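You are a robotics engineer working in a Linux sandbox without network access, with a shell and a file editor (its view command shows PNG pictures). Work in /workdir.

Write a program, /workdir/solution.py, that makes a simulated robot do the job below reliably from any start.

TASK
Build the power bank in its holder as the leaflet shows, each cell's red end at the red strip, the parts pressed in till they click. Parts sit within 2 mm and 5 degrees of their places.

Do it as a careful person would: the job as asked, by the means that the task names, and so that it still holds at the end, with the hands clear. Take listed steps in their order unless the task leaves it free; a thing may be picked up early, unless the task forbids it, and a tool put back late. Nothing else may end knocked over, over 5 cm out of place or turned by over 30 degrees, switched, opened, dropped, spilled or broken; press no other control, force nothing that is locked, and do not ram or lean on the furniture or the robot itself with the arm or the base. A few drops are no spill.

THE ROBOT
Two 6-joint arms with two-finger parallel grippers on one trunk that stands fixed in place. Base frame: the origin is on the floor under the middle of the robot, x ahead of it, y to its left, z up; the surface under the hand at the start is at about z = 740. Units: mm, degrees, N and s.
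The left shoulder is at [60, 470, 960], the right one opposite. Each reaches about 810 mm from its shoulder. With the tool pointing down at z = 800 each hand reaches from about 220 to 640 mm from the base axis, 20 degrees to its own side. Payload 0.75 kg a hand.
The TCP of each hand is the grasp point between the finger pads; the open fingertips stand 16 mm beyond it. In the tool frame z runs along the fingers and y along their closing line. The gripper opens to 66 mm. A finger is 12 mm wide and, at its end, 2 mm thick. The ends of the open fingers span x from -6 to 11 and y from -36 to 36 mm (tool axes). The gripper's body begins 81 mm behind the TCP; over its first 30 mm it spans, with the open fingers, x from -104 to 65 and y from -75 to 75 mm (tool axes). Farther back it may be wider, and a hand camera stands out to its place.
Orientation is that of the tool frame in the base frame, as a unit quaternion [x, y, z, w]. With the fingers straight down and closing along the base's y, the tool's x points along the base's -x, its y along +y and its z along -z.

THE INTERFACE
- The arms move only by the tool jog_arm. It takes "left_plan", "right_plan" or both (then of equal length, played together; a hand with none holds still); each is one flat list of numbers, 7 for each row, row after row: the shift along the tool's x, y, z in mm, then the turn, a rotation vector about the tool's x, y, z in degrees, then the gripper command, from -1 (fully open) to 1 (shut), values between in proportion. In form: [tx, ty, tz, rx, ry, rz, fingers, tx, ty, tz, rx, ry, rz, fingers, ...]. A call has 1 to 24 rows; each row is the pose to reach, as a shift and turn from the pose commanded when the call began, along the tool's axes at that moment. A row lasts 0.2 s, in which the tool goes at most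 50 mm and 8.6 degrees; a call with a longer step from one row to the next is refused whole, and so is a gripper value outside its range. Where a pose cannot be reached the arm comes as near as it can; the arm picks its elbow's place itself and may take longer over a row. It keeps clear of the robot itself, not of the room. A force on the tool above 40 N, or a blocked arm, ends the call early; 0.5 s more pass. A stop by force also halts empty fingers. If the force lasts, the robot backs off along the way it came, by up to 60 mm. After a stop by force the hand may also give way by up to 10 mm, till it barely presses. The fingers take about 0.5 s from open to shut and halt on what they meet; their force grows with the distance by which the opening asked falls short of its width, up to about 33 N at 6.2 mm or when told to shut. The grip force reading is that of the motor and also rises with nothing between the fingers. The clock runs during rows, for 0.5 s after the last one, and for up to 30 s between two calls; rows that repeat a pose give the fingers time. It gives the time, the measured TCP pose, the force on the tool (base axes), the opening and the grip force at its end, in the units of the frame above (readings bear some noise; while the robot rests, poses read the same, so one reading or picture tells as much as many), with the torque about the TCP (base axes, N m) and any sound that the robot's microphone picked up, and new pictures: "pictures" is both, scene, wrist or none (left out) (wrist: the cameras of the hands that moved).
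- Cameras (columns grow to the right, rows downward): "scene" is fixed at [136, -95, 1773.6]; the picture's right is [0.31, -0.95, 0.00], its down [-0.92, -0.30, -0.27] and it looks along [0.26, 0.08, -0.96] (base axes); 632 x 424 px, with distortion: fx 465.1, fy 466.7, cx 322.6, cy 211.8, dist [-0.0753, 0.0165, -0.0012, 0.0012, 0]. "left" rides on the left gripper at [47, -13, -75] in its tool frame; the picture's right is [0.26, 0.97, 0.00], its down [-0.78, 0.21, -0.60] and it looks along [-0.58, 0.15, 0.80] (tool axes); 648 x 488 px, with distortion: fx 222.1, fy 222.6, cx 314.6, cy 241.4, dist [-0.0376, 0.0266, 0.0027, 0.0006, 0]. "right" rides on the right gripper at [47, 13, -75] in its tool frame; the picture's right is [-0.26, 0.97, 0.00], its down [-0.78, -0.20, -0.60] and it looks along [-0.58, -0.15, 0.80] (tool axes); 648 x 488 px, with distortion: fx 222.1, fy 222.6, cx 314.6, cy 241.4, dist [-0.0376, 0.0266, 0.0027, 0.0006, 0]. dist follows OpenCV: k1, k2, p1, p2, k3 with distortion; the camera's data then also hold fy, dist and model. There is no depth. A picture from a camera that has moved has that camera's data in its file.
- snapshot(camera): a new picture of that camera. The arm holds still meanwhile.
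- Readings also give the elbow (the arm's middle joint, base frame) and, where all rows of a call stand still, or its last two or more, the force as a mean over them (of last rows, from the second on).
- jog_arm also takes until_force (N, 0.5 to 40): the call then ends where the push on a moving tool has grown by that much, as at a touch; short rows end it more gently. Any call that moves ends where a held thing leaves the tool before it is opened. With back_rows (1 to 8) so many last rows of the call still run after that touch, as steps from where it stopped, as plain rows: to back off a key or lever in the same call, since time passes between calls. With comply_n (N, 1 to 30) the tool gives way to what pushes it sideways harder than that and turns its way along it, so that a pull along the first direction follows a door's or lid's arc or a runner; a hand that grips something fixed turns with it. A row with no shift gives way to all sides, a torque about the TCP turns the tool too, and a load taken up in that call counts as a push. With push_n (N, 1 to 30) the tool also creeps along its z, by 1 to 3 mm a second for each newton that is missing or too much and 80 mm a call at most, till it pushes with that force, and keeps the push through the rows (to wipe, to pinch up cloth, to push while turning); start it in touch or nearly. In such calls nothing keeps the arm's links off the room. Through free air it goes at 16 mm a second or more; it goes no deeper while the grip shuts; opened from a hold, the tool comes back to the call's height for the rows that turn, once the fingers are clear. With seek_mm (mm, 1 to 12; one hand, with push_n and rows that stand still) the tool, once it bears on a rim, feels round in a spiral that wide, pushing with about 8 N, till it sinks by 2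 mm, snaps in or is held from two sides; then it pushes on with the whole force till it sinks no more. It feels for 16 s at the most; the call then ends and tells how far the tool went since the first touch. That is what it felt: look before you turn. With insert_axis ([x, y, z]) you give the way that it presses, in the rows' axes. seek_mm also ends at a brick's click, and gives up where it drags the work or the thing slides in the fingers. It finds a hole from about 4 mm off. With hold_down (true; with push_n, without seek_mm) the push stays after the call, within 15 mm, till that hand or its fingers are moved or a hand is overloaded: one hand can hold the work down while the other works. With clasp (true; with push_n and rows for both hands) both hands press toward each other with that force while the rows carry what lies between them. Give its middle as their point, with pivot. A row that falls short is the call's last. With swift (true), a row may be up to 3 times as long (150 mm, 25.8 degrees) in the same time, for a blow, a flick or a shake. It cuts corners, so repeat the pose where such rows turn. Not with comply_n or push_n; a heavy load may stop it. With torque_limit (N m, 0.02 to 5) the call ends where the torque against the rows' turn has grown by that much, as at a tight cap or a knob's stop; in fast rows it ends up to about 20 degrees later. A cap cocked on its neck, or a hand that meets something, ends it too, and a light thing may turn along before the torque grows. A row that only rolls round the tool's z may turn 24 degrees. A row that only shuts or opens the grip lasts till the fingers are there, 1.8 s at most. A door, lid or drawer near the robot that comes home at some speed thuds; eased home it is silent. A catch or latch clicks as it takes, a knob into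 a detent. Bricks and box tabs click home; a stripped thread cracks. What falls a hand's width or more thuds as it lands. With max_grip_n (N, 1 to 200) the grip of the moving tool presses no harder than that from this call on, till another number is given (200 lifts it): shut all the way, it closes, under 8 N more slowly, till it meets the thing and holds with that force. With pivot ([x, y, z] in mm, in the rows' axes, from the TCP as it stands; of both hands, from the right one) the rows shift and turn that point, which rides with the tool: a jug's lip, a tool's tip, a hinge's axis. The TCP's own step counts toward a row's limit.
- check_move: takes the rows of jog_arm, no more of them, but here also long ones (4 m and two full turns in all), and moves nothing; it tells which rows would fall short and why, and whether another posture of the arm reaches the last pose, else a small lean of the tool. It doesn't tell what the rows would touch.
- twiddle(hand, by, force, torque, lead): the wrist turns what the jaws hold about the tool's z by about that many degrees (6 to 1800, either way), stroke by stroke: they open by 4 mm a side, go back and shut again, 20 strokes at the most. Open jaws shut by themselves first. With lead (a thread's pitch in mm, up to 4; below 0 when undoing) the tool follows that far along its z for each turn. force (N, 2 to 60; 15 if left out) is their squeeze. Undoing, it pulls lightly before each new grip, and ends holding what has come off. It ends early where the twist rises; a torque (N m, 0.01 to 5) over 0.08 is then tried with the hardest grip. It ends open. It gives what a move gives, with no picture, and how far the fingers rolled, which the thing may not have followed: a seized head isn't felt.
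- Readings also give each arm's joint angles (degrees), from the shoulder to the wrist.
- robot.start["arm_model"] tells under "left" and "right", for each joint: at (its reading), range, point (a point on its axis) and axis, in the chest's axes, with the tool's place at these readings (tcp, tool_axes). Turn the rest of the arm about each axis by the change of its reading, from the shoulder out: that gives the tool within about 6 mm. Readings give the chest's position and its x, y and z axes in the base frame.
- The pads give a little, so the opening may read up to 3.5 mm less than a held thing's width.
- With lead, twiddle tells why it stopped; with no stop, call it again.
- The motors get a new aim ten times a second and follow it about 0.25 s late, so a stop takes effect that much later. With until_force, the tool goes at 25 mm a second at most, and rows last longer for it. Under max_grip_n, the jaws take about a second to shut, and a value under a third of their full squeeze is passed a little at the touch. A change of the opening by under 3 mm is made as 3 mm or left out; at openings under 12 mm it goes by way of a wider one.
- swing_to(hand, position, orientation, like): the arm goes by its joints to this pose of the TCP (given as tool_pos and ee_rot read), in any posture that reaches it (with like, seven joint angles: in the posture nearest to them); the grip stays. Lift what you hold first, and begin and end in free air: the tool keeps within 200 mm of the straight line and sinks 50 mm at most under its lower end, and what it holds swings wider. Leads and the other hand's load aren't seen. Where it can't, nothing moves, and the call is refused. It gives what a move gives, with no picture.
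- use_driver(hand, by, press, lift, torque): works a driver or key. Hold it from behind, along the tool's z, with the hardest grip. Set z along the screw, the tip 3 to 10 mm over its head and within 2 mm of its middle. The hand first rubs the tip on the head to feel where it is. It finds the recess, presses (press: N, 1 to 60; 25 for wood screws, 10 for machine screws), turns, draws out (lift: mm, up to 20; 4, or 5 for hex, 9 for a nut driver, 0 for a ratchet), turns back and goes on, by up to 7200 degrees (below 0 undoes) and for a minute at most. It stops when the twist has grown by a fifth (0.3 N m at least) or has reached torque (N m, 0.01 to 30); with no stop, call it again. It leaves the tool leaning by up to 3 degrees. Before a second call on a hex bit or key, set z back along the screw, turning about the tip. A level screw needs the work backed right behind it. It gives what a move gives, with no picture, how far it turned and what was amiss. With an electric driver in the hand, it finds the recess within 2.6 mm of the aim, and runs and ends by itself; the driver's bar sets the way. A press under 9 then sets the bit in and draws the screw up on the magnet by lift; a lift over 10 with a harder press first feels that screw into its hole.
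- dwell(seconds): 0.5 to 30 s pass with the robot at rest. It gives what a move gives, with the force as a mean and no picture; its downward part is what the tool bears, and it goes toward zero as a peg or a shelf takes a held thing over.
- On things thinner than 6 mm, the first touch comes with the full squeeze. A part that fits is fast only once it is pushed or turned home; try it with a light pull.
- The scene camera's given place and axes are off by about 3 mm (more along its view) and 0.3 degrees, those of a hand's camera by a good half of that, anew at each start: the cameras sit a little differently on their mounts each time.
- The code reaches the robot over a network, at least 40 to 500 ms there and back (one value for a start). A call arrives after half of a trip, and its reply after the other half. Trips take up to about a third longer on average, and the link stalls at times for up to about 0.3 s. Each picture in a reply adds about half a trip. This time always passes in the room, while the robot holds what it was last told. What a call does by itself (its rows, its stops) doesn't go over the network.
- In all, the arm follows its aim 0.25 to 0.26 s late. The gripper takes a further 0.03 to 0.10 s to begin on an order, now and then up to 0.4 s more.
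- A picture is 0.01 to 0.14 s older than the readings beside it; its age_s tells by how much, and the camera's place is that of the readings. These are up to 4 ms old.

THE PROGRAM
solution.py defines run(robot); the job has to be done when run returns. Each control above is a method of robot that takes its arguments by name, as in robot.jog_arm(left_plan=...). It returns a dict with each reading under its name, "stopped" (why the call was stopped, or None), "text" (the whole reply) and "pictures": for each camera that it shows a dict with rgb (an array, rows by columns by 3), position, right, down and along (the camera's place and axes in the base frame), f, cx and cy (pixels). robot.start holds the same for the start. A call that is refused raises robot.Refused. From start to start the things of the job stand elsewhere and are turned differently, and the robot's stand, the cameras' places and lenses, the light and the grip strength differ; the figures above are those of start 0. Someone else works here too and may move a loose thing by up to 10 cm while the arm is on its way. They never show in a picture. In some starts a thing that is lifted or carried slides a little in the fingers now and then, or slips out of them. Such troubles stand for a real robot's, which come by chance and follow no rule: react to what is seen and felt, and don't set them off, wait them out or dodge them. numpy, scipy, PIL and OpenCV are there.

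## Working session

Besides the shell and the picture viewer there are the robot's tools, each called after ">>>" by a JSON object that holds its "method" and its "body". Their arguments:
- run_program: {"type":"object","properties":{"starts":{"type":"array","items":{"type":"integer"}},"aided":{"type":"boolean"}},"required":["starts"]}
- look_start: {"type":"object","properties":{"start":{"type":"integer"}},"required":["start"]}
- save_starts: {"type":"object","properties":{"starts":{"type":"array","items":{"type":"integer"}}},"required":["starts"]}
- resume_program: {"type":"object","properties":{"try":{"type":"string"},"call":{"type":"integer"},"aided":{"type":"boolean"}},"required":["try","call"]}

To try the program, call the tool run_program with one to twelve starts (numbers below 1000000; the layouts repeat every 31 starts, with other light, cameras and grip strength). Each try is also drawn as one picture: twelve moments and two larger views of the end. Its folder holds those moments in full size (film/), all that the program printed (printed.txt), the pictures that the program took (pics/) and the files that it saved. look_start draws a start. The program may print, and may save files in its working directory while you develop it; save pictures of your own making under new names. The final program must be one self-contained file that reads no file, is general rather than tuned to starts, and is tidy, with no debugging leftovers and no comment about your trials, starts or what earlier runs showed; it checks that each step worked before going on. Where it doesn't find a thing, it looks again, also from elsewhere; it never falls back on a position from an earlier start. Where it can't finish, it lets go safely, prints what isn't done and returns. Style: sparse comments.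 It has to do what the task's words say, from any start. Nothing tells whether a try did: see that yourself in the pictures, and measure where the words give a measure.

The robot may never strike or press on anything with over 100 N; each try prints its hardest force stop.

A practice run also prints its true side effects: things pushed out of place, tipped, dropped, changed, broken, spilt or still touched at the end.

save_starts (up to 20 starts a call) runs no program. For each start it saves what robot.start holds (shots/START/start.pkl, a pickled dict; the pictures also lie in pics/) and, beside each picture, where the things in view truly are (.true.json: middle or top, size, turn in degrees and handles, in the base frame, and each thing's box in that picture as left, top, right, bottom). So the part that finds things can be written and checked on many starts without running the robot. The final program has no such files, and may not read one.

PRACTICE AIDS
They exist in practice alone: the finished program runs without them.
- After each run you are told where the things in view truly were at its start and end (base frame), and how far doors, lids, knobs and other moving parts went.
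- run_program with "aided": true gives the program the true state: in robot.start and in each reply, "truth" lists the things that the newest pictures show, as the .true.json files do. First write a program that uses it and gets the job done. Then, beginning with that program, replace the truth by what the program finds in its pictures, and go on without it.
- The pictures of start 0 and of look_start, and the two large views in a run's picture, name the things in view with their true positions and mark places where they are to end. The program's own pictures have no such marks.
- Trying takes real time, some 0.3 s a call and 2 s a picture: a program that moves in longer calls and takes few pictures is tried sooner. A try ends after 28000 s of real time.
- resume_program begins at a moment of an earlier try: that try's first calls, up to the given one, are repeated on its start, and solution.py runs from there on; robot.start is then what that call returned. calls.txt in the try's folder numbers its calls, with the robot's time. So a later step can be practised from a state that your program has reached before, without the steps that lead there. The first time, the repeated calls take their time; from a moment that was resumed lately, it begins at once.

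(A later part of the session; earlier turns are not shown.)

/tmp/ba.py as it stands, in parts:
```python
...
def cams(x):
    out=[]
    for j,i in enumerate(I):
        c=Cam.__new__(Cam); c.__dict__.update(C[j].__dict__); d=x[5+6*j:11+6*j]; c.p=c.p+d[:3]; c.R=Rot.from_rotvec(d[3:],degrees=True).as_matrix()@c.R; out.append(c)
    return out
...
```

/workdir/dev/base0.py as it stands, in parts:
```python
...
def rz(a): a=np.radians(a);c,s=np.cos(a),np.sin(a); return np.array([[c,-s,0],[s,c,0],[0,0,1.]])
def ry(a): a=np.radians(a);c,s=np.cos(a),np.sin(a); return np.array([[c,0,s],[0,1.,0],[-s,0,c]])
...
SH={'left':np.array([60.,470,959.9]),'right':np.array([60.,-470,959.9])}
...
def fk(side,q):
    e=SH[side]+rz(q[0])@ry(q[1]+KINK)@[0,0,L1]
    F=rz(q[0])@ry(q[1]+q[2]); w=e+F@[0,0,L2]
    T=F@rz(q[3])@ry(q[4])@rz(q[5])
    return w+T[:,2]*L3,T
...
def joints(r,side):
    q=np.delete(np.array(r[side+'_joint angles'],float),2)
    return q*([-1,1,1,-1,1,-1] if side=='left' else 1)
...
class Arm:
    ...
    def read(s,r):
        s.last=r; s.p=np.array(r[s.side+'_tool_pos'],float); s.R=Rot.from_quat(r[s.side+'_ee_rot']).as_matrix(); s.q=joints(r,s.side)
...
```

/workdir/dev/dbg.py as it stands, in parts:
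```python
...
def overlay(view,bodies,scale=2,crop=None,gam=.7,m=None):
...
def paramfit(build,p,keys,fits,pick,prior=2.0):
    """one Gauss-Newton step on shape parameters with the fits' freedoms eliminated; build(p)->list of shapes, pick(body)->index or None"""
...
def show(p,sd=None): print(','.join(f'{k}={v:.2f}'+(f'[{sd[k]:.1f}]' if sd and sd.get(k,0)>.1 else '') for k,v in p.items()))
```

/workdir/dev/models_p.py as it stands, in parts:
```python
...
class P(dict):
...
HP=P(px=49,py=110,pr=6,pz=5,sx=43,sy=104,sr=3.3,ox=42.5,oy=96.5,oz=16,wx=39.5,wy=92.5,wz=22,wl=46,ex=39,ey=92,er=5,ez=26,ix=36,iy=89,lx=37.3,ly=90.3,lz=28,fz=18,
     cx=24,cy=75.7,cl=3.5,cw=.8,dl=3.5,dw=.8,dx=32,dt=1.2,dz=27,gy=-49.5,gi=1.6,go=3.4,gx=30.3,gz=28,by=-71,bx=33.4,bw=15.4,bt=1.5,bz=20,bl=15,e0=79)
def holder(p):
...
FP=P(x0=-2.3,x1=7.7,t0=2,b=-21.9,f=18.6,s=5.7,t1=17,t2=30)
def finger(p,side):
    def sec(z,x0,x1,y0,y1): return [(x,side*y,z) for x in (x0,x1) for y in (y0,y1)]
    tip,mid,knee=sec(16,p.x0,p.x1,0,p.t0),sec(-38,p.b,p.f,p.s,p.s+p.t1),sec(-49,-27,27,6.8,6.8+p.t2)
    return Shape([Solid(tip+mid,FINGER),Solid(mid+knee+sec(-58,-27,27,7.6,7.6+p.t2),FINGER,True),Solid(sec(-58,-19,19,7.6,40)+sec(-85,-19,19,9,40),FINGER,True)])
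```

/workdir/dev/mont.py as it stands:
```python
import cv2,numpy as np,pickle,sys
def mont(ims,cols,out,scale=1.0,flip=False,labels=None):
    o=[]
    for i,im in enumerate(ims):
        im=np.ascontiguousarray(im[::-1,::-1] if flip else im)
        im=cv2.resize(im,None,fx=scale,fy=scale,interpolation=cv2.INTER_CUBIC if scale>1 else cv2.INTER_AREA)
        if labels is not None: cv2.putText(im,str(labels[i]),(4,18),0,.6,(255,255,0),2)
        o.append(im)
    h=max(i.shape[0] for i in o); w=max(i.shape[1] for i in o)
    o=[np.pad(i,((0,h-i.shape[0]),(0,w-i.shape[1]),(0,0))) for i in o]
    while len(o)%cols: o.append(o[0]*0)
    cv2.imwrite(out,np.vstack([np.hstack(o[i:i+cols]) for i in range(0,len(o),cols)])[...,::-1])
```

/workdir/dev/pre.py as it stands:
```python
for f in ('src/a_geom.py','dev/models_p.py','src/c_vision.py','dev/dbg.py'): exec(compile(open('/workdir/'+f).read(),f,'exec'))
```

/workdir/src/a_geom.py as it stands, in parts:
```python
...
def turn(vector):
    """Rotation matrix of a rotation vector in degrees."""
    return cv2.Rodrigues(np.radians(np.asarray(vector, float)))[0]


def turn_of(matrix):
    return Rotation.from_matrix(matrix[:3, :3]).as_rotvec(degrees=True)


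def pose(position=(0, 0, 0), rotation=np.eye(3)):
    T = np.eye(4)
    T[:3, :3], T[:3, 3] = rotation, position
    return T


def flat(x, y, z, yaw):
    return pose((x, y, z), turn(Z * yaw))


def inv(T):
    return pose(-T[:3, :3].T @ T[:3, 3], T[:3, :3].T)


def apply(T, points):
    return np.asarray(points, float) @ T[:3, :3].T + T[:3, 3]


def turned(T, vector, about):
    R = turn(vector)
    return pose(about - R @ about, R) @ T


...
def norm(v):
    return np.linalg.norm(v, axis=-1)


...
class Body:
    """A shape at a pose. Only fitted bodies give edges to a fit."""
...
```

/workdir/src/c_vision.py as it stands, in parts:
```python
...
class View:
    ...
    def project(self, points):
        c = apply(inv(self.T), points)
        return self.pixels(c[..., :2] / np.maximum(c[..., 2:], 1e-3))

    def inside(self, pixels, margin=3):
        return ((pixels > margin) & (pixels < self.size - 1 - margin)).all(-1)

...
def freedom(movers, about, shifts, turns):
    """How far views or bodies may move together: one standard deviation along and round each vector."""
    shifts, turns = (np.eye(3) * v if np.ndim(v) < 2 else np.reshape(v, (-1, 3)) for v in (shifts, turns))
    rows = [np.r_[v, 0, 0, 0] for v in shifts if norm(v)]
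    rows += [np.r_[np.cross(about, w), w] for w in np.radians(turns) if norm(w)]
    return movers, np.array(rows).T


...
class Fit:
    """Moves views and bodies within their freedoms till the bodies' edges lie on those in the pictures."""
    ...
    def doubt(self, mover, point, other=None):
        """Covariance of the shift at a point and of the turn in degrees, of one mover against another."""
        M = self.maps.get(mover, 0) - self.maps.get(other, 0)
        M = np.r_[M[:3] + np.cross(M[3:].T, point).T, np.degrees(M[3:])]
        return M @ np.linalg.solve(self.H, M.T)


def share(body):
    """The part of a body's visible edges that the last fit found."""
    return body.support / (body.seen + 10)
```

View /workdir/v/a.png

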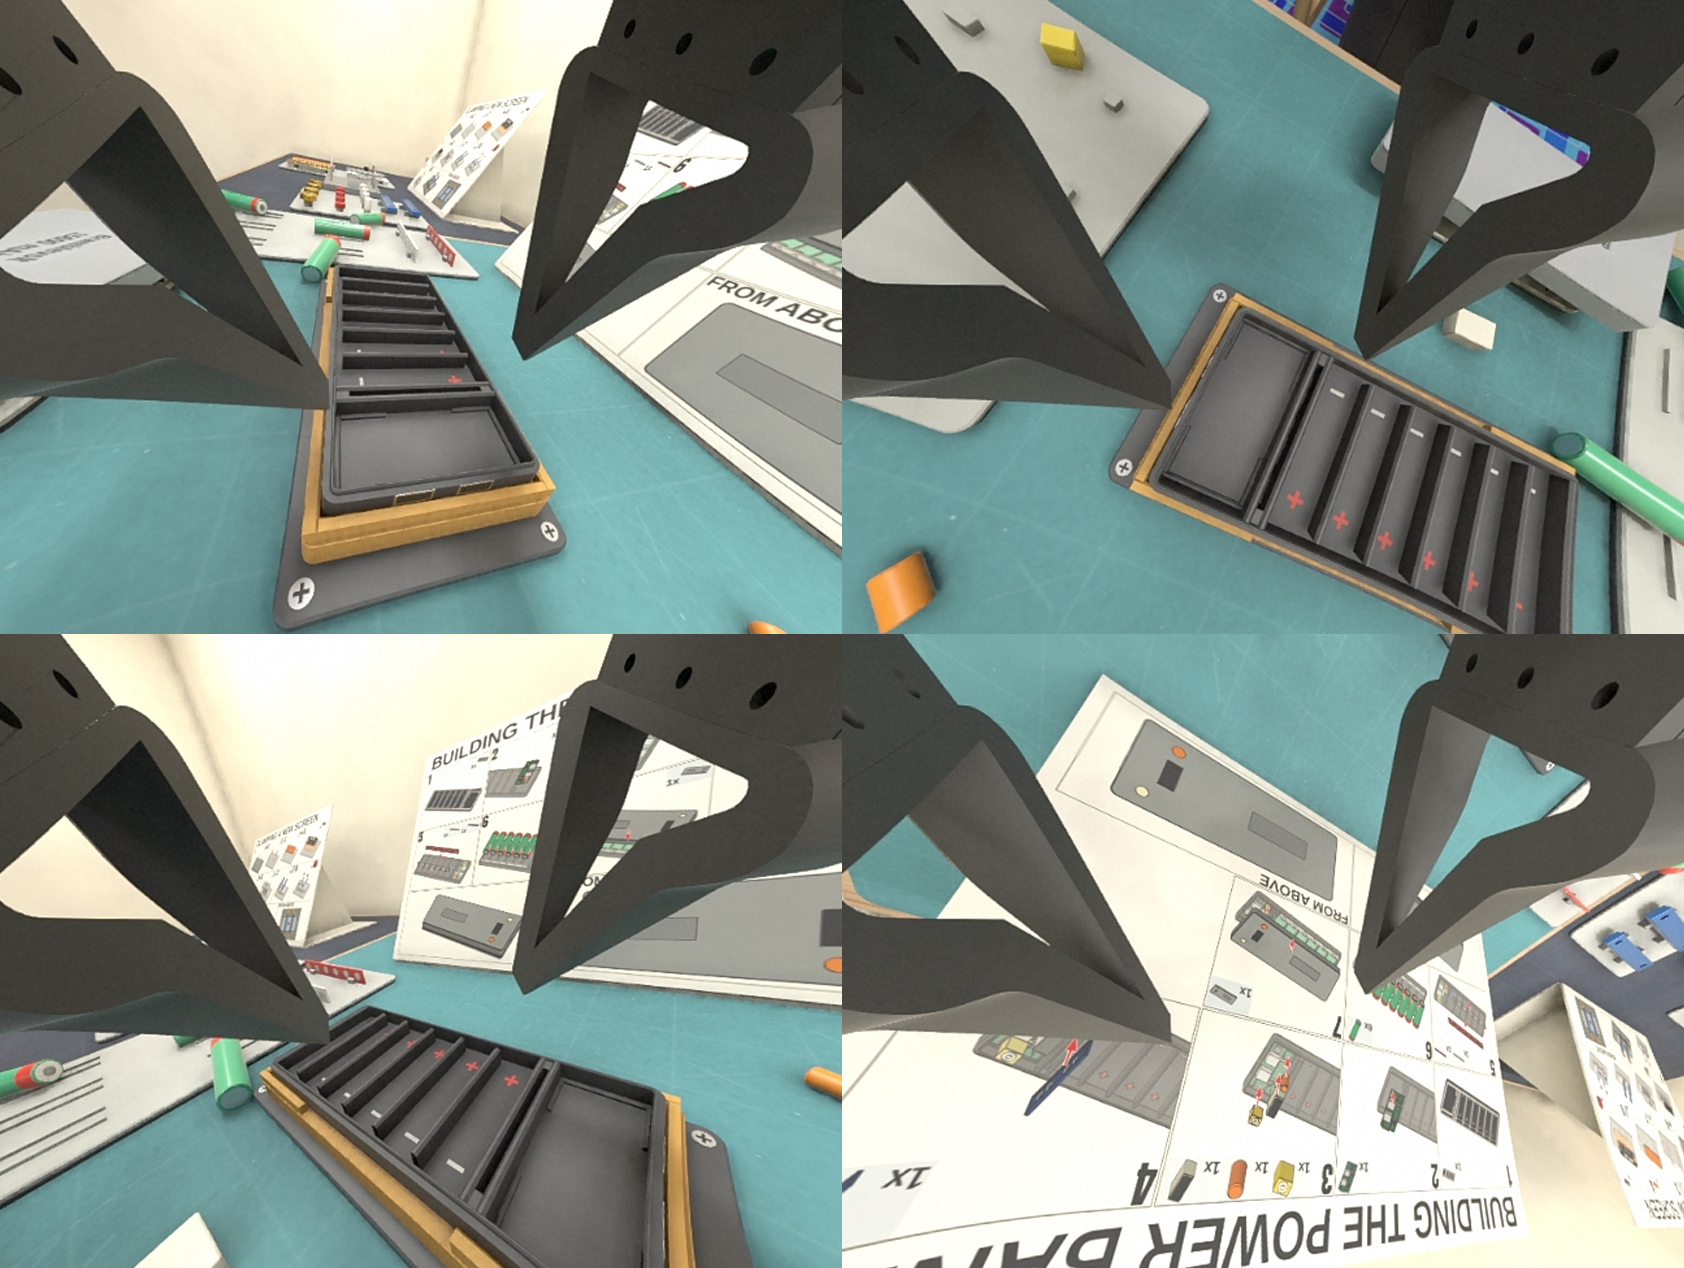

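```bash
cd /workdir; sed -i 's/^FP=P(.*/FP=P(x0=-2.2,x1=7.7,t0=1.9,b=-21.75,f=18.5,s=5.45,t1=20.1,t2=30)/' dev/models_p.py
cat >> dev/dbg.py <<'E'
MOUNT={'left':pose((47.08,-12.48,-75.46),turn((-31.173,-23.963,72.406))),'right':pose((46.97,12.46,-76.13),turn((-25.712,-33.354,100.766)))}
M4={'left':pose((47.35,-12.55,-76.4),MOUNT['left'][:3,:3]),'right':pose((46.1,9.8,-72.9),MOUNT['right'][:3,:3])}
FSH=[finger(FP,s) for s in (-1,1)]
def fingers_of(r,side,view,M=M4):
    w=r[side+'_opening']; w=66 if w>65 else w
    return [Body(f,view.T@inv(M[side])@pose((0,s*w/2,0)),False) for f,s in zip(FSH,(-1,1))]
E
cat > /tmp/h1.py <<'E'
exec(open('/workdir/dev/pre.py').read())
log=pickle.load(open('runs/006_start4/log.pkl','rb')); cams=pickle.load(open('/tmp/cams6.pkl','rb'))
I=[32,33,34,35,36,38,39,40,41,42,43,45]
V={i:View(log[i]['pictures']['right'],pose(*cams[i])) for i in I}
keys=[k for k in HP if k not in ('e0','fz','cy','wl','bl')]
for it in range(7):
    sh=holder(HP); fits=[]; t=time.time()
    for i in I:
        v=V[i]; fb=fingers_of(log[i],'right',v); b=Body(sh,flat(485,65,740,0))
        fits.append(Fit([(v,[b]+fb)],[freedom([v],b.middle,1.5,.8)],(4,3) if it<3 else (2.5,2.5),2500))
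    print([round(share(f.matches[0]['bodies'][0]),2) for f in fits],time.time()-t)
    sd=paramfit(lambda p:[holder(p)],HP,keys,fits,lambda b:0 if b.shape is sh else None,.7)
show(HP,sd)
pickle.dump({i:V[i].T for i in I},open('/tmp/cams6b.pkl','wb'))
mont([overlay(f.matches[0]['view'],None,3.2,(np.array([485,35,760.]),950,700),m=f.matches[0]) for f in (fits[1],fits[4],fits[8],fits[10])],2,'v/a.png',1,True)
E
python /tmp/h1.py
```

```text
[np.float64(0.65), np.float64(0.71), np.float64(0.82), np.float64(0.79), np.float64(0.78), np.float64(0.73), np.float64(0.67), np.float64(0.75), np.float64(0.73), np.float64(0.81), np.float64(0.81), np.float64(0.78)] 0.5125994682312012
[np.float64(0.83), np.float64(0.86), np.float64(0.92), np.float64(0.89), np.float64(0.88), np.float64(0.86), np.float64(0.83), np.float64(0.86), np.float64(0.81), np.float64(0.91), np.float64(0.89), np.float64(0.88)] 0.5054957866668701
[np.float64(0.88), np.float64(0.87), np.float64(0.92), np.float64(0.9), np.float64(0.88), np.float64(0.91), np.float64(0.81), np.float64(0.87), np.float64(0.87), np.float64(0.9), np.float64(0.89), np.float64(0.91)] 0.5323059558868408
[np.float64(0.87), np.float64(0.87), np.float64(0.9), np.float64(0.9), np.float64(0.89), np.float64(0.93), np.float64(0.81), np.float64(0.88), np.float64(0.85), np.float64(0.87), np.float64(0.88), np.float64(0.9)] 0.5254819393157959
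[np.float64(0.87), np.float64(0.87), np.float64(0.91), np.float64(0.9), np.float64(0.88), np.float64(0.92), np.float64(0.81), np.float64(0.88), np.float64(0.84), np.float64(0.86), np.float64(0.89), np.float64(0.91)] 0.5396759510040283
[np.float64(0.87), np.float64(0.86), np.float64(0.91), np.float64(0.91), np.float64(0.87), np.float64(0.9), np.float64(0.8), np.float64(0.88), np.float64(0.86), np.float64(0.87), np.float64(0.91), np.float64(0.9)] 0.5248997211456299
[np.float64(0.87), np.float64(0.87), np.float64(0.91), np.float64(0.91), np.float64(0.88), np.float64(0.9), np.float64(0.8), np.float64(0.91), np.float64(0.87), np.float64(0.85), np.float64(0.91), np.float64(0.9)] 0.5147824287414551
px=49.47,py=109.31,pr=5.60[0.2],pz=4.91,sx=42.80,sy=103.35,sr=3.21,ox=43.50,oy=95.89,oz=15.54,wx=39.83,wy=92.53,wz=20.70,wl=46.00,ex=38.83,ey=91.66,er=4.51[0.2],ez=25.36,ix=35.66,iy=88.39,lx=36.58,ly=89.07,lz=27.65,fz=18.00,cx=23.86,cy=75.70,cl=3.49,cw=1.00,dl=3.56,dw=0.87,dx=32.55,dt=1.51,dz=26.28,gy=-48.86,gi=2.43,go=4.28,gx=30.14[0.1],gz=27.45,by=-70.89,bx=33.35,bw=15.20,bt=1.35,bz=20.04,bl=15.00,e0=79.00
```

View /workdir/v/a.png

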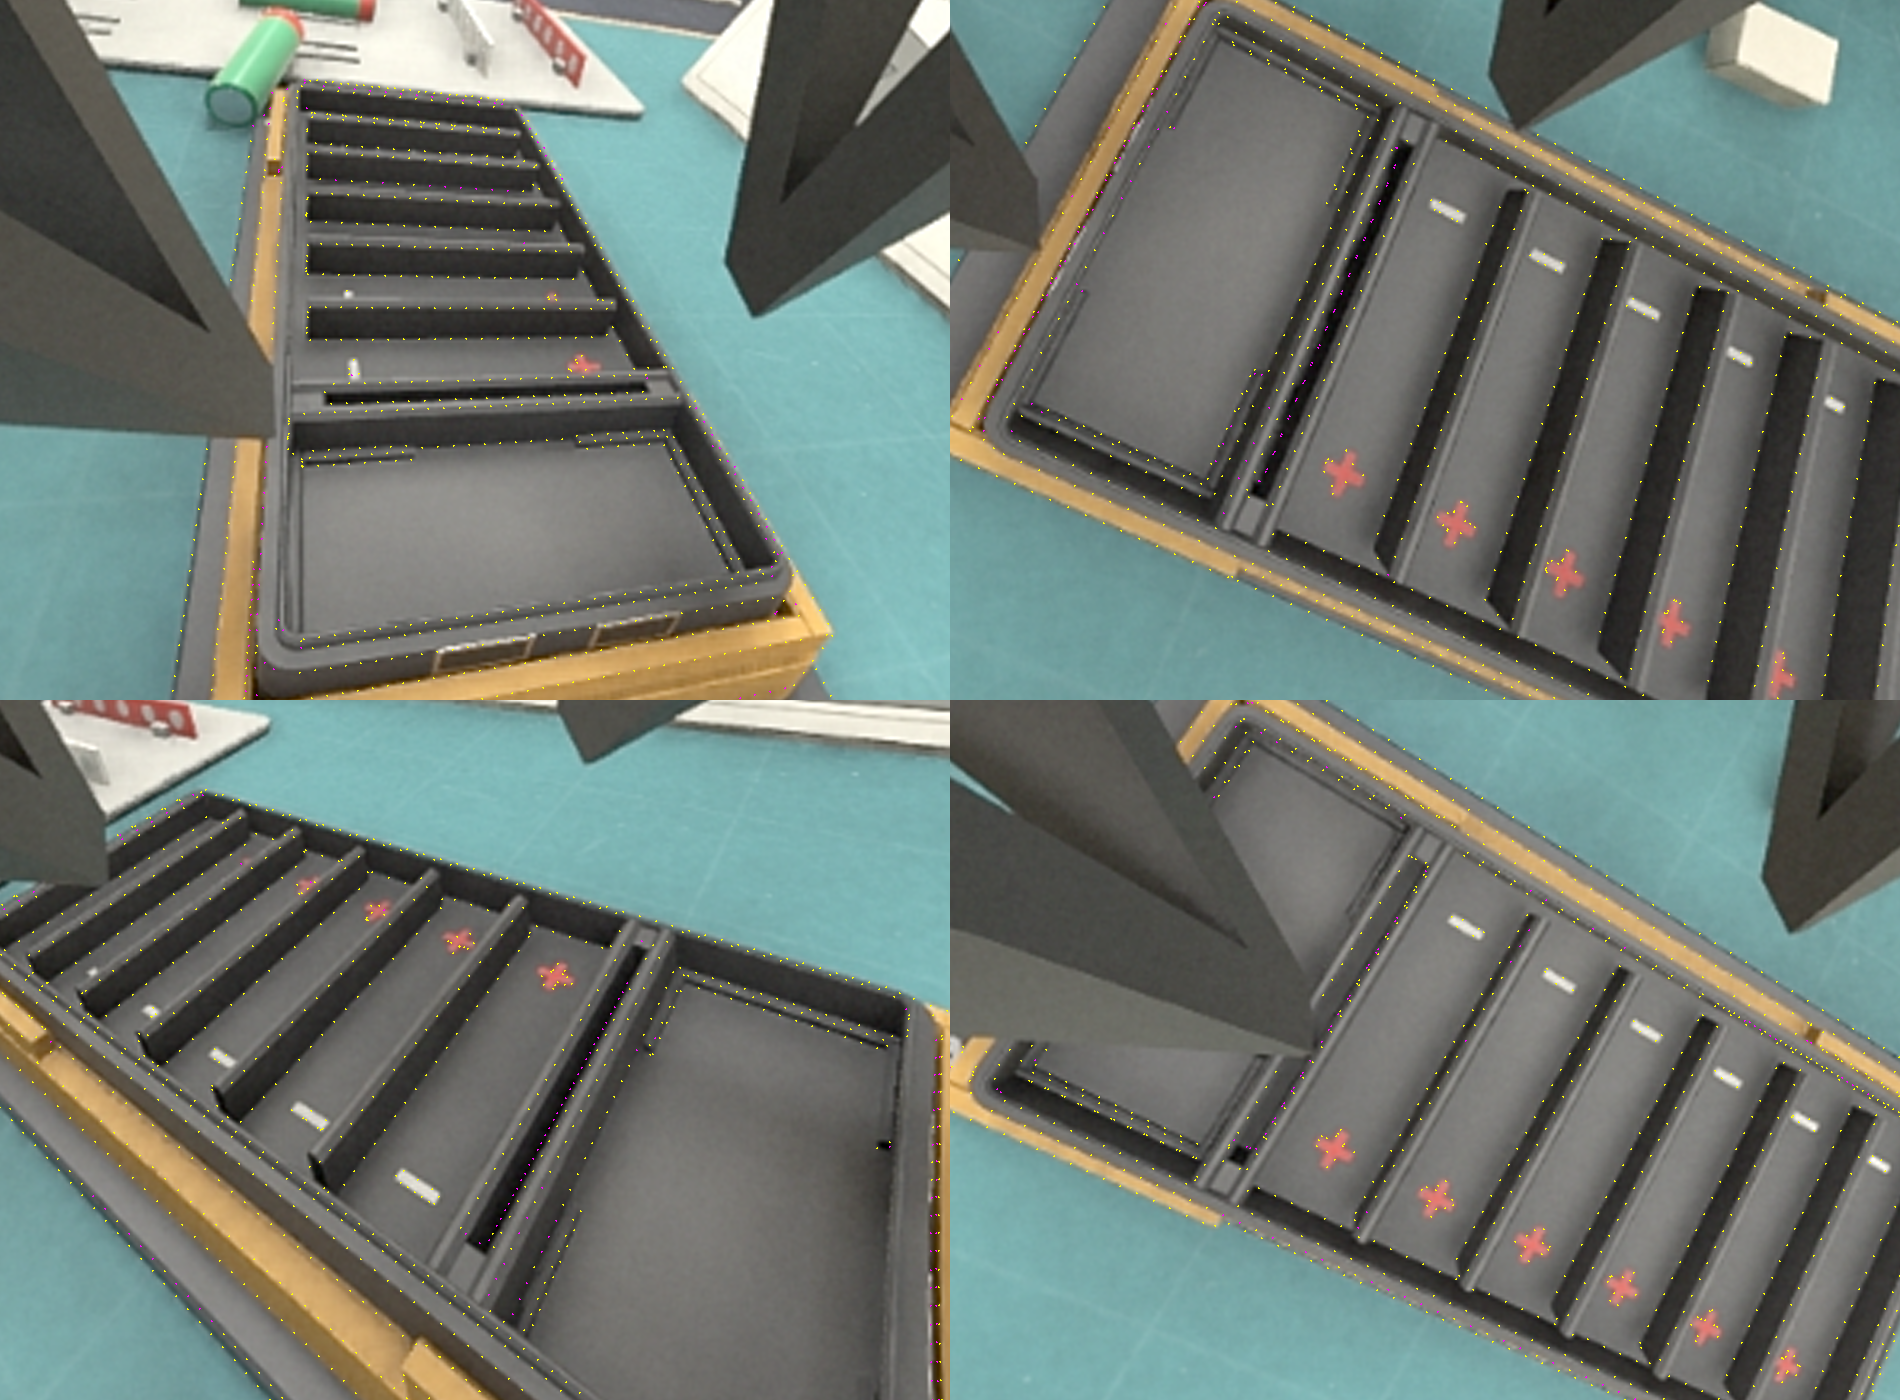

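```bash
cd /workdir; python - <<'E'
import re
s=open('dev/models_p.py').read()
new="HP=P(px=49.47,py=109.31,pr=5.6,pz=4.91,sx=42.8,sy=103.35,sr=3.21,ox=43.5,oy=95.89,oz=15.54,wx=39.83,wy=92.53,wz=20.7,wl=46,ex=38.83,ey=91.66,er=4.51,ez=25.36,ix=35.66,iy=88.39,lx=36.58,ly=89.07,lz=27.65,fz=18,cx=23.86,cy=75.7,cl=3.49,cw=1.0,dl=3.56,dw=.87,dx=32.55,dt=1.51,dz=26.28,gy=-49.3,gi=1.9,go=4.0,gx=30.14,gz=27.45,by=-70.89,bx=33.35,bw=15.2,bt=1.35,bz=20.04,bl=15)\n"
s=re.sub(r"HP=P\(.*?e0=79\)\n",new,s,flags=re.S); open('dev/models_p.py','w').write(s)
import json,glob
print(json.dumps(json.load(open(glob.glob('shots/4/pics/*scene.true.json')[0])))[:3000])
E
```

```text
{"time_s": 0.0, "things": [{"name": "red contact strip", "centre": [578.0, 300.0, 754.0], "size": [130.0, 2.0, 17.0], "yaw": -90.0, "tilt": 0, "foot_top_z": [746.0, 763.0], "box": [352, 106, 383, 156]}, {"name": "white contact strip", "centre": [532.0, 300.0, 754.0], "size": [130.0, 2.0, 17.0], "yaw": -90.0, "tilt": 0, "foot_top_z": [746.0, 763.0], "box": [335, 116, 365, 165]}, {"name": "protection board", "centre": [516.0, -134.0, 754.0], "size": [60.0, 3.0, 17.0], "yaw": -88.0, "tilt": 0, "foot_top_z": [746.0, 763.0], "box": [441, 304, 459, 328]}, {"name": "round cell", "centre": [331.0, 357.0, 757.0], "size": [18.0, 65.0, 18.0], "yaw": -126.0, "tilt": 14, "foot_top_z": [744.0, 770.0], "box": [243, 155, 273, 165]}, {"name": "round cell", "centre": [270.0, 395.0, 749.0], "size": [18.0, 65.0, 18.0], "yaw": 2.0, "tilt": 0, "foot_top_z": [740.0, 758.0], "box": [217, 147, 237, 174]}, {"name": "round cell", "centre": [296.0, 255.0, 753.0], "size": [18.0, 65.0, 18.0], "yaw": -65.0, "tilt": 8, "foot_top_z": [740.0, 767.0], "box": [254, 192, 278, 221]}, {"name": "round cell", "centre": [489.0, 370.0, 756.0], "size": [18.0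, 65.0, 18.0], "yaw": -39.0, "tilt": 4, "foot_top_z": [745.0, 767.0], "box": [311, 110, 323, 138]}, {"name": "round cell", "centre": [453.0, 300.0, 755.0], "size": [18.0, 65.0, 18.0], "yaw": -90.0, "tilt": 3, "foot_top_z": [746.0, 765.0], "box": [305, 146, 333, 166]}, {"name": "round cell", "centre": [435.0, 204.0, 754.0], "size": [18.0, 65.0, 18.0], "yaw": 168.0, "tilt": 169, "foot_top_z": [739.0, 768.0], "box": [325, 181, 341, 212]}, {"name": "charger board", "centre": [493.0, -219.0, 759.0], "size": [30.0, 66.0, 8.0], "yaw": -91.0, "tilt": 0, "foot_top_z": [755.0, 763.0], "box": [444, 343, 480, 373]}, {"name": "charge gauge", "centre": [390.0, 98.0, 745.0], "size": [11.0, 26.0, 16.0], "yaw": 4.0, "tilt": 90, "foot_top_z": [740.0, 751.0], "box": [333, 241, 346, 256]}, {"name": "power button", "centre": [583.0, -81.0, 744.0], "size": [9.0, 9.0, 17.0], "yaw": -124.0, "tilt": 90, "foot_top_z": [740.0, 749.0], "box": [459, 273, 463, 282]}, {"name": "torch module", "centre": [370.0, -163.0, 751.0], "size": [12.0, 10.0, 14.0], "yaw": 30.0, "tilt": 90, "foot_top_z": [746.0, 756.0]}, {"name": "upper shell", "centre": [312.0, 98.0, 767.0], "size": [184.0, 78.0, 13.0], "yaw": -92.0, "tilt": 0, "foot_top_z": [760.0, 773.0], "box": [271, 219, 342, 313]}, {"name": "parts board", "centre": [446.0, -173.0, 747.0], "size": [170.0, 200.0, 15.0], "yaw": -88.0, "tilt": 0, "foot_top_z": [740.0, 755.0], "box": [399, 298, 492, 413]}, {"name": "lower shell", "centre": [485.0, 65.0, 762.0], "size": [184.0, 78.0, 12.0], "yaw": -90.0, "tilt": 0, "foot_top_z": [756.0, 768.0], "box": [349, 195, 425, 286]}]}
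```

```bash
cd /workdir; cat > /tmp/h2.py <<'E'
exec(open('/workdir/dev/pre.py').read())
sh=holder(HP); out=[]
for run in ('005','006','007'):
    log=pickle.load(open(f'runs/{run}_start4/log.pkl','rb'))
    for i,r in enumerate(log):
        for side,pic in r['pictures'].items():
            if side=='scene': continue
            v=View(pic); v.T=v.read@inv(MOUNT[side])@M4[side]; b=Body(sh,flat(485,65,740,0))
            if not v.inside(v.project(b.middle),30) or norm(v.T[:3,3]-b.middle)>330: continue
            v.T=turned(v.T,{'right':(1.6,-.6,0),'left':(.1,.5,-2.8)}[side],v.T[:3,3])
            fb=fingers_of(r,side,v)
            f=Fit([(v,[b]+fb)],[freedom([v]+fb,v.T[:3,3],4,1.2)],(16,6,3,3),1500)
            if share(b)>.7 and b.seen>600:
                C=f.doubt(v,v.T[:3,3])
                out.append(dict(run=run,i=i,side=side,T=v.T,read=v.read,C=C,r={k:x for k,x in r.items() if k!='pictures'}))
            else: print(run,i,side,round(share(b),2),int(b.seen),end='; ')
print(len(out)); pickle.dump(out,open('/tmp/cal4.pkl','wb'))
E
time python /tmp/h2.py
```

```text
005 21 right 0.67 2941; 006 7 right 0.0 0; 006 59 left 0.66 1803; 006 67 left 0.81 509; Traceback (most recent call last):
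  File "/tmp/h2.py", line 11, in <module>
    fb=fingers_of(r,side,v)
  File "dev/dbg.py", line 46, in fingers_of
    w=r[side+'_opening']; w=66 if w>65 else w
      ~^^^^^^^^^^^^^^^^^
KeyError: 'right_opening'

real	0m7.678s
user	0m14.414s
sys	0m0.375s
```

```bash
cd /workdir; sed -i 's/            if side==.scene.: continue/            if side=="scene" or side+"_opening" not in r: continue/' /tmp/h2.py; export OMP_NUM_THREADS=1 OPENBLAS_NUM_THREADS=1; time python /tmp/h2.py
python - <<'E'
import pickle,json,glob,numpy as np
o=pickle.load(open('/tmp/cal4.pkl','rb')); print(o[5]['r'].keys()); print(o[5]['r']['text'][:900])
for s in range(31):
    T={}
    for f in glob.glob(f'/workdir/shots/{s}/pics/*.true.json'):
        for t in json.load(open(f))['things']: T[t['name']]=t
    g=lambda n:tuple(int(v) for v in T[n]['centre'][:2]) if n in T else None
    print(s,*[g(n) for n in ('lower shell','upper shell','charger board','protection board','red contact strip','charge gauge','power button','torch module')])
E
```

```text
005 21 right 0.67 2941; 006 7 right 0.0 0; 006 59 left 0.66 1803; 006 67 left 0.81 509; 101
dict_keys(['stopped', 'text', 't', 'left_tool_pos', 'left_ee_rot', 'left_wrist_force', 'left_ft_torque', 'left_opening', 'left_grip_force', 'left_joint angles', 'left_elbow', 'right_tool_pos', 'right_ee_rot', 'right_wrist_force', 'right_ft_torque', 'right_opening', 'right_grip_force', 'right_joint angles', 'right_elbow', "left joints allow a turn about the tool's z of", 'chest position', 'chest axes', 'truth'])
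t: 23.9
left_tool_pos: [472.3, 21.7, 808.6]
left_ee_rot: [0.709, 0.683, 0.0, 0.173]
left_wrist_force: [3.0, -4.1, 1.0]
left_ft_torque: [0.08, 0.13, 0.09]
left_opening: 66.1
left_grip_force: 0.0
left_joint angles: [47.6, 48.8, 0.0, 64.1, -0.7, 47.2, -44.2]
left_elbow: [239.0, 274.0, 1112.8]
right_tool_pos: [299.4, -349.9, 998.7]
right_ee_rot: [0.001, 1.0, 0.005, -0.002]
right_wrist_force: [2.7, 3.2, 0.1]
right_ft_torque: [-0.05, -0.08, -0.09]
right_opening: 66.1
right_grip_force: 0.1
right_joint angles: [26.2, -15.9, 0.0, 118.7, 0.7, 77.2, 26.1]
right_elbow: [38.0, -481.0, 1265.0]
left joints allow a turn about the tool's z of: [130.0, -220.0]
chest position: [0.0, -0.1, 959.9]
chest axes: [[1.0, 0.0, 0.0], [0.0, 1.0, 0.0], [0.0, 0.0, 1.0]]
0 None (321, -87) (424, -354) (436, -268) (578, 150) (594, -186) (577, -67) (627, -104)
1 None (415, -78) (518, -333) (549, -252) (629, 192) (393, -233) (671, -176) (338, -197)
2 (535, 15) (359, 29) (625, -267) (656, -185) (659, 247) (409, -277) (553, -198) (544, -158)
3 (535, -35) (375, -78) (609, -315) (628, -230) (628, 200) (644, -74) (645, -171) (421, -223)
4 (485, 65) (312, 98) (493, -219) (516, -134) (578, 300) (390, 98) (583, -81) (370, -163)
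5 None (299, 108) (483, -207) (504, -122) (573, 317) (357, -254) (379, 144) (570, -53)
6 None (353, -16) (592, -305) (611, -220) (648, 206) (458, 20) (599, -340) (457, -202)
7 (535, -35) (420, -23) (473, -317) (524, -246) (639, 203) (505, -202) (387, -320) (332, 20)
8 None (348, -18) (561, -335) (595, -254) (628, 200) (362, -150) (425, 23) (640, -108)
9 (485, -35) (317, -59) (517, -329) (546, -247) (577, 188) (432, -317) (391, 8) (411, -58)
10 None (310, -35) (521, -291) (549, -209) (578, 250) (390, -58) (663, -272) (316, -267)
11 None (318, -10) (558, -254) (577, -169) (597, 238) (357, -181) (322, -233) (389, 33)
12 (485, 65) (320, 61) (542, -205) (562, -120) (586, 284) (396, -146) (327, -171) (267, -80)
13 None (352, -14) (613, -294) (629, -208) (628, 200) (526, -243) (347, -236) (545, -369)
14 None (334, -84) (557, -258) (579, -174) (600, 233) (614, -45) (465, -321) (605, -336)
15 (535, -35) (372, -44) (546, -298) (564, -212) (628, 200) (656, -303) (635, -259) (448, -32)
16 None (341, -72) (563, -297) (591, -214) (614, 207) (340, -238) (467, -314) (722, -291)
17 None (322, 17) (496, -270) (526, -188) (590, 246) (588, -174) (609, -221) (634, -314)
18 (535, -135) (388, -146) (641, -398) (655, -312) (638, 94) (572, -5) (395, -323) (627, -89)
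19 (535, -35) (370, -13) (532, -314) (575, -238) (628, 200) (624, -18) (604, -180) (474, -81)
20 None (328, 31) (512, -273) (539, -190) (578, 250) (595, 28) (569, -89) (300, -193)
21 None (391, -42) (492, -303) (505, -217) (650, 201) (600, -268) (625, 34) (660, -144)
22 None (369, -72) (602, -286) (633, -205) (628, 250) (362, -268) (408, 94) (493, -171)
23 None (358, -15) (563, -295) (564, -208) (599, 194) (326, -271) (490, -268) (304, -215)
24 (535, 65) (402, 65) (558, -223) (606, -150) (628, 300) (408, -209) (343, -99) (499, -232)
25 None (357, 80) (555, -180) (585, -98) (628, 350) (629, 98) (552, -71) (437, -8)
26 (485, 15) (351, 6) (534, -248) (556, -163) (597, 251) (347, -217) (584, 100) (297, -301)
27 None (342, 8) (523, -324) (568, -249) (614, 206) (389, -278) (652, -74) (635, -200)
28 None (300, -46) (494, -334) (521, -251) (602, 194) (408, -103) (326, -177) (582, -160)
29 (535, -35) (395, -49) (490, -330) (524, -250) (640, 187) (696, -348) (410, -250) (319, 55)
30 None (375, 5) (558, -280) (587, -197) (630, 251) (642, 64) None (611, -97)
real	0m7.808s
user	0m7.505s
sys	0m0.284s
```

```bash
cd /workdir; cat > /tmp/h3.py <<'E'
exec(open('/workdir/dev/pre.py').read())
import base0 as B
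from scipy.optimize import least_squares
O=pickle.load(open('/tmp/cal4.pkl','rb'))
def FK(side,q): p,R=B.fk(side,q); return pose(p,R)
def axes(side,q):
    S=B.SH[side]; e=S+B.rz(q[0])@B.ry(q[1]+B.KINK)@[0,0,B.L1]; F=B.rz(q[0])@B.ry(q[1]+q[2]); w=e+F@[0,0,B.L2]; G=F@B.rz(q[3]); T=G@B.ry(q[4])
    return [(S,Z),(S,F[:,1]),(e,F[:,1]),(w,F[:,2]),(w,G[:,1]),(w,T[:,2])]
def grav(side,q):
    A=axes(side,q); T=FK(side,q); S,e,w=A[0][0],A[2][0],A[3][0]
    m=[((S+e)/2,.8,1),((e+w)/2,.75,2),(apply(T,(15,0,-120)),1.0,5)]
    return np.array([sum(np.cross(c-p,-Z*mm*9.8/1000)@a for c,mm,k in m if k>=j) for j,(p,a) in enumerate(A)])
for side in ('right','left'):
    D=[o for o in O if o['side']==side and (o['run']!='007' or o['i']%8==0)]
    Q=[B.joints(o['r'],side) for o in D]; G=[grav(side,q) for q in Q]
    def model(x,o,q,g):
        T=o['read']@inv(MOUNT[side]); T=FK(side,q+x[:6]+x[6:12]*g)@inv(FK(side,q))@T
        return pose(x[18:21],turn(x[21:24]))@T@M4[side]@pose(x[12:15],turn(x[15:18]))
    def err(x): return np.array([np.r_[(M:=model(x,o,q,g))[:3,3]-o['T'][:3,3],turn_of(M@inv(o['T']))] for o,q,g in zip(D,Q,G)])
    for name,sd in (('off',[3]*6+[1e-4]*6+[.5]*3+[.3]*3+[1e-3]*6),('off+flex',[3]*6+[1]*6+[.5]*3+[.3]*3+[1e-3]*6),('+mount',[3]*6+[1]*6+[3]*3+[3]*3+[1e-3]*6),('+base',[3]*6+[1]*6+[3]*3+[3]*3+[3]*3+[.5]*3)):
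        sd=np.array(sd)
        s=least_squares(lambda x:np.r_[(err(x*sd)/[.4,.4,.4,.2,.2,.2]).ravel(),x],np.zeros(24),loss='soft_l1')
        E=err(s.x*sd); print(side,name,len(D),'rms',E.std(0),'\n  ',s.x*sd)
        if name=='+mount': EE=E
    for o,e,q in zip(D,EE,Q): print(o['run'],o['i'],e,q.round(0))
E
export OMP_NUM_THREADS=1; python /tmp/h3.py
```

```text
right off 29 rms [0.52 1.43 0.86 0.25 0.39 0.19] 
   [-0.03 -0.33  1.01  1.15 -2.14 -0.84  0.   -0.    0.    0.   -0.    0.   -0.15 -0.01 -0.66  0.07  0.03  0.06 -0.   -0.   -0.    0.   -0.   -0.  ]
right off+flex 29 rms [0.54 1.18 0.86 0.24 0.23 0.18] 
   [-0.02  1.   -1.41  1.14 -1.74 -0.82  0.   -0.14  0.63 -0.3  -1.64  0.7  -0.07  0.17 -0.57 -0.08  0.06  0.06 -0.   -0.   -0.    0.   -0.   -0.  ]
right +mount 29 rms [0.55 1.15 0.84 0.26 0.22 0.19] 
   [-0.02  1.17 -1.17  1.13 -1.74 -0.46 -0.   -0.14  0.52 -0.4  -1.74  0.75 -0.35  0.91 -1.51 -0.1   0.28 -0.23 -0.   -0.   -0.    0.   -0.   -0.  ]
right +base 29 rms [0.51 0.76 0.37 0.22 0.19 0.16] 
   [-0.48  1.41 -0.96  1.65 -1.22 -0.89 -0.   -0.1   0.11 -0.11 -0.41  0.26 -0.69  1.84 -2.75  0.04  0.45 -0.54 -0.45  1.56 -4.08  0.03 -0.28 -0.08]
005 19 [-0.23 -0.58 -0.78  0.22 -0.23 -0.16] [36. 53. 55.  0. 72.  0.]
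005 20 [ 1.61 -2.68  1.37 -0.25  0.41  0.44] [44. 32. 98.  0. 50. -0.]
005 22 [-0.92  0.77 -1.01 -0.02 -0.14  0.02] [41. 44. 69.  1. 36. -2.]
006 8 [-0.31  1.81  0.05 -0.43  0.04 -0.28] [36. 49. 65.  0. 56. -0.]
006 13 [ 0.41 -0.   -0.16 -0.03  0.21 -0.  ] [ 38.  48.  68.   0.  55. -58.]
006 14 [-0.1  -0.27  0.23 -0.1  -0.11 -0.12] [  38.   46.   73.    0.   52. -118.]
006 15 [ 1.27 -2.43  1.41 -0.28  0.33  0.32] [44. 35. 96.  0. 50. -0.]
006 19 [-0.01 -0.79  1.89 -0.81 -0.07 -0.31] [ 46.  33.  99.   0.  48. -88.]
006 25 [ 0.66  1.93 -0.34  0.18  0.05 -0.02] [ 37.  60.  48.  -0.  52. -68.]
006 26 [ 0.3  -0.67 -1.04 -0.13  0.22  0.07] [47. 37. 74.  0. 50. -0.]
006 27 [-0.63  0.44  1.32 -0.04  0.37 -0.08] [60. 50. 64. -0. 38.  0.]
006 28 [-0.41  0.93  0.34 -0.2  -0.06 -0.22] [59. 50. 66.  0. 36. 79.]
006 29 [-0.19 -0.54  0.63  0.02  0.06  0.09] [ 59.  49.  70.   0.  34. 159.]
006 32 [0.49 0.25 0.5  0.05 0.41 0.16] [48. 49. 66.  0. 41. -1.]
006 33 [ 0.22 -0.07 -0.06  0.15  0.25  0.2 ] [ 48.  49.  66.  -0.  41. -44.]
006 34 [-0.07 -0.12 -0.27  0.17  0.14  0.2 ] [ 49.  48.  68.  -1.  39. -88.]
006 35 [0.21 0.03 0.05 0.06 0.16 0.19] [  49.   47.   71.   -0.   37. -134.]
006 36 [ 0.47 -0.1   0.   -0.02  0.19  0.13] [  48.   46.   72.   -0.   37. -169.]
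006 38 [ 0.68  0.35  0.22 -0.04  0.27  0.04] [47. 48. 66.  1. 41. 43.]
006 39 [0.59 0.22 0.05 0.02 0.15 0.02] [47. 48. 68.  1. 40. 88.]
006 40 [ 0.1   0.04  0.01  0.09 -0.04 -0.04] [ 47.  47.  71.   1.  38. 133.]
006 41 [ 0.06  0.14 -0.02  0.29  0.21  0.19] [51. 47. 68.  0. 30.  0.]
006 42 [-0.68 -0.12 -0.53  0.43  0.12  0.24] [ 52.  47.  70.  -1.  28. -88.]
006 43 [-0.09  0.34  0.69  0.09  0.19  0.2 ] [  52.   46.   74.   -0.   26. -169.]
006 45 [-0.15  0.24  0.01  0.11 -0.04 -0.06] [50. 46. 71.  1. 28. 88.]
006 46 [ 0.31 -2.98 -0.08 -0.15 -0.03  0.25] [63. 45. 69. -0. 57.  1.]
006 50 [ 0.39 -0.18  0.01 -0.63 -0.05 -0.23] [62. 42. 73.  0. 55. 88.]
006 56 [-0.61  2.31 -2.59 -0.27  0.89  0.3 ] [  37.   28.   93. -175.    0.  -15.]
007 136 [ 0.43  0.18 -0.12 -0.04  0.36  0.09] [49. 47. 64.  0. 46.  0.]
left off 23 rms [0.59 0.84 0.5  0.24 0.15 0.15] 
   [ 0.58  0.07 -0.03 -1.76  0.4   4.51  0.   -0.   -0.    0.   -0.    0.    0.39 -0.15 -1.12 -0.34  0.15  0.02  0.    0.   -0.   -0.    0.   -0.  ]
left off+flex 23 rms [0.56 0.81 0.43 0.24 0.15 0.15] 
   [ 0.59  0.97 -1.03 -1.76  0.46  4.51  0.   -0.1   0.27  0.06 -0.35  0.56  0.37 -0.09 -1.2  -0.38  0.14  0.02  0.    0.   -0.   -0.    0.   -0.  ]
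left +mount 23 rms [0.49 0.79 0.43 0.24 0.15 0.15] 
   [ 0.58  1.27 -0.69 -1.76  0.31  2.94  0.   -0.1   0.14  0.11 -0.25  0.51  1.75  0.93 -2.62 -0.38 -0.79  1.28  0.    0.   -0.   -0.    0.   -0.  ]
left +base 23 rms [0.42 0.48 0.36 0.16 0.14 0.15] 
   [ 0.2  -0.51  0.59 -1.27  0.27  2.41 -0.   -0.02  0.05  0.04 -0.51  0.52  1.53  2.74 -5.01 -0.39 -0.73  1.13  0.07 -0.94 -5.26 -0.06  0.29 -0.04]
005 0 [ 0.54 -0.96  0.13  0.26  0.19  0.08] [-39.  25.  90.   1.  41.  -1.]
005 5 [-0.1  -0.01  0.17 -0.05  0.09 -0.03] [-42.  40.  78.   0.  49.  -1.]
005 6 [ 0.02  0.07  0.01 -0.06  0.02 -0.03] [-45.  45.  69.   0.  51.  -0.]
005 7 [ 0.1  -0.02 -0.15  0.07 -0.04  0.01] [-48.  49.  64.   1.  48.  -0.]
005 8 [-0.14 -0.49 -0.09  0.22  0.01  0.06] [-48.  49.  64.   1.  48. -45.]
005 9 [ 0.39 -0.08 -0.22  0.04  0.14 -0.12] [-48.  49.  64.   1.  47.  44.]
005 10 [-0.06 -0.43 -0.14  0.06 -0.12 -0.04] [-48.  48.  70.   1.  39. 110.]
005 11 [-0.05  0.61  0.05 -0.18 -0.07 -0.08] [-48.  47.  71.   1.  39. 159.]
005 12 [-0.28 -0.09 -0.22  0.13 -0.04  0.05] [-44.  39.  86.   1.  31. 159.]
005 13 [ 0.08 -0.2   0.13  0.04 -0.03 -0.1 ] [-49.  51.  63.   1.  41. 160.]
005 14 [ 0.06 -0.45  0.16  0.24 -0.11 -0.07] [-47.  51.  66.  -3.  40. 173.]
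005 15 [-1.04  0.73 -0.07 -0.09 -0.49  0.05] [-47.  50.  66.  -2.  40. 115.]
006 60 [-1.79  2.93  0.05 -0.93 -0.32  0.62] [-20.  45.  73.   0.  63. 118.]
006 66 [-0.28  1.67  0.5  -0.35  0.1   0.1 ] [-24.  31.  99.   0.  50.  59.]
006 72 [ 0.12  0.43  0.24 -0.07  0.07 -0.01] [-39.  40.  80.   0.  46.  -0.]
006 73 [-0.14  0.08 -0.05  0.1   0.05  0.02] [-39.  39.  81.   0.  45. -44.]
006 74 [-0.26 -0.01  0.12  0.1   0.02  0.17] [-38.  39.  83.  -0.  44. -88.]
006 75 [ 0.16 -0.23  0.05  0.11  0.13  0.03] [ -38.   38.   85.    0.   42. -134.]
006 76 [-0.19 -0.05  0.22  0.03 -0.05  0.07] [ -39.   38.   86.    0.   42. -169.]
006 78 [ 0.26  0.26 -0.41 -0.13  0.17 -0.09] [-40.  39.  81.   1.  45.  44.]
006 79 [ 0.04  0.09 -0.16 -0.13  0.04 -0.01] [-40.  39.  83.   1.  44.  88.]
006 80 [-0.09 -0.1   0.35  0.05 -0.04  0.06] [-40.  38.  85.   1.  42. 133.]
006 81 [ 0.7  -0.67 -1.82 -0.18 -0.03 -0.15] [-50.  24. 107.   1.  50.   0.]
```

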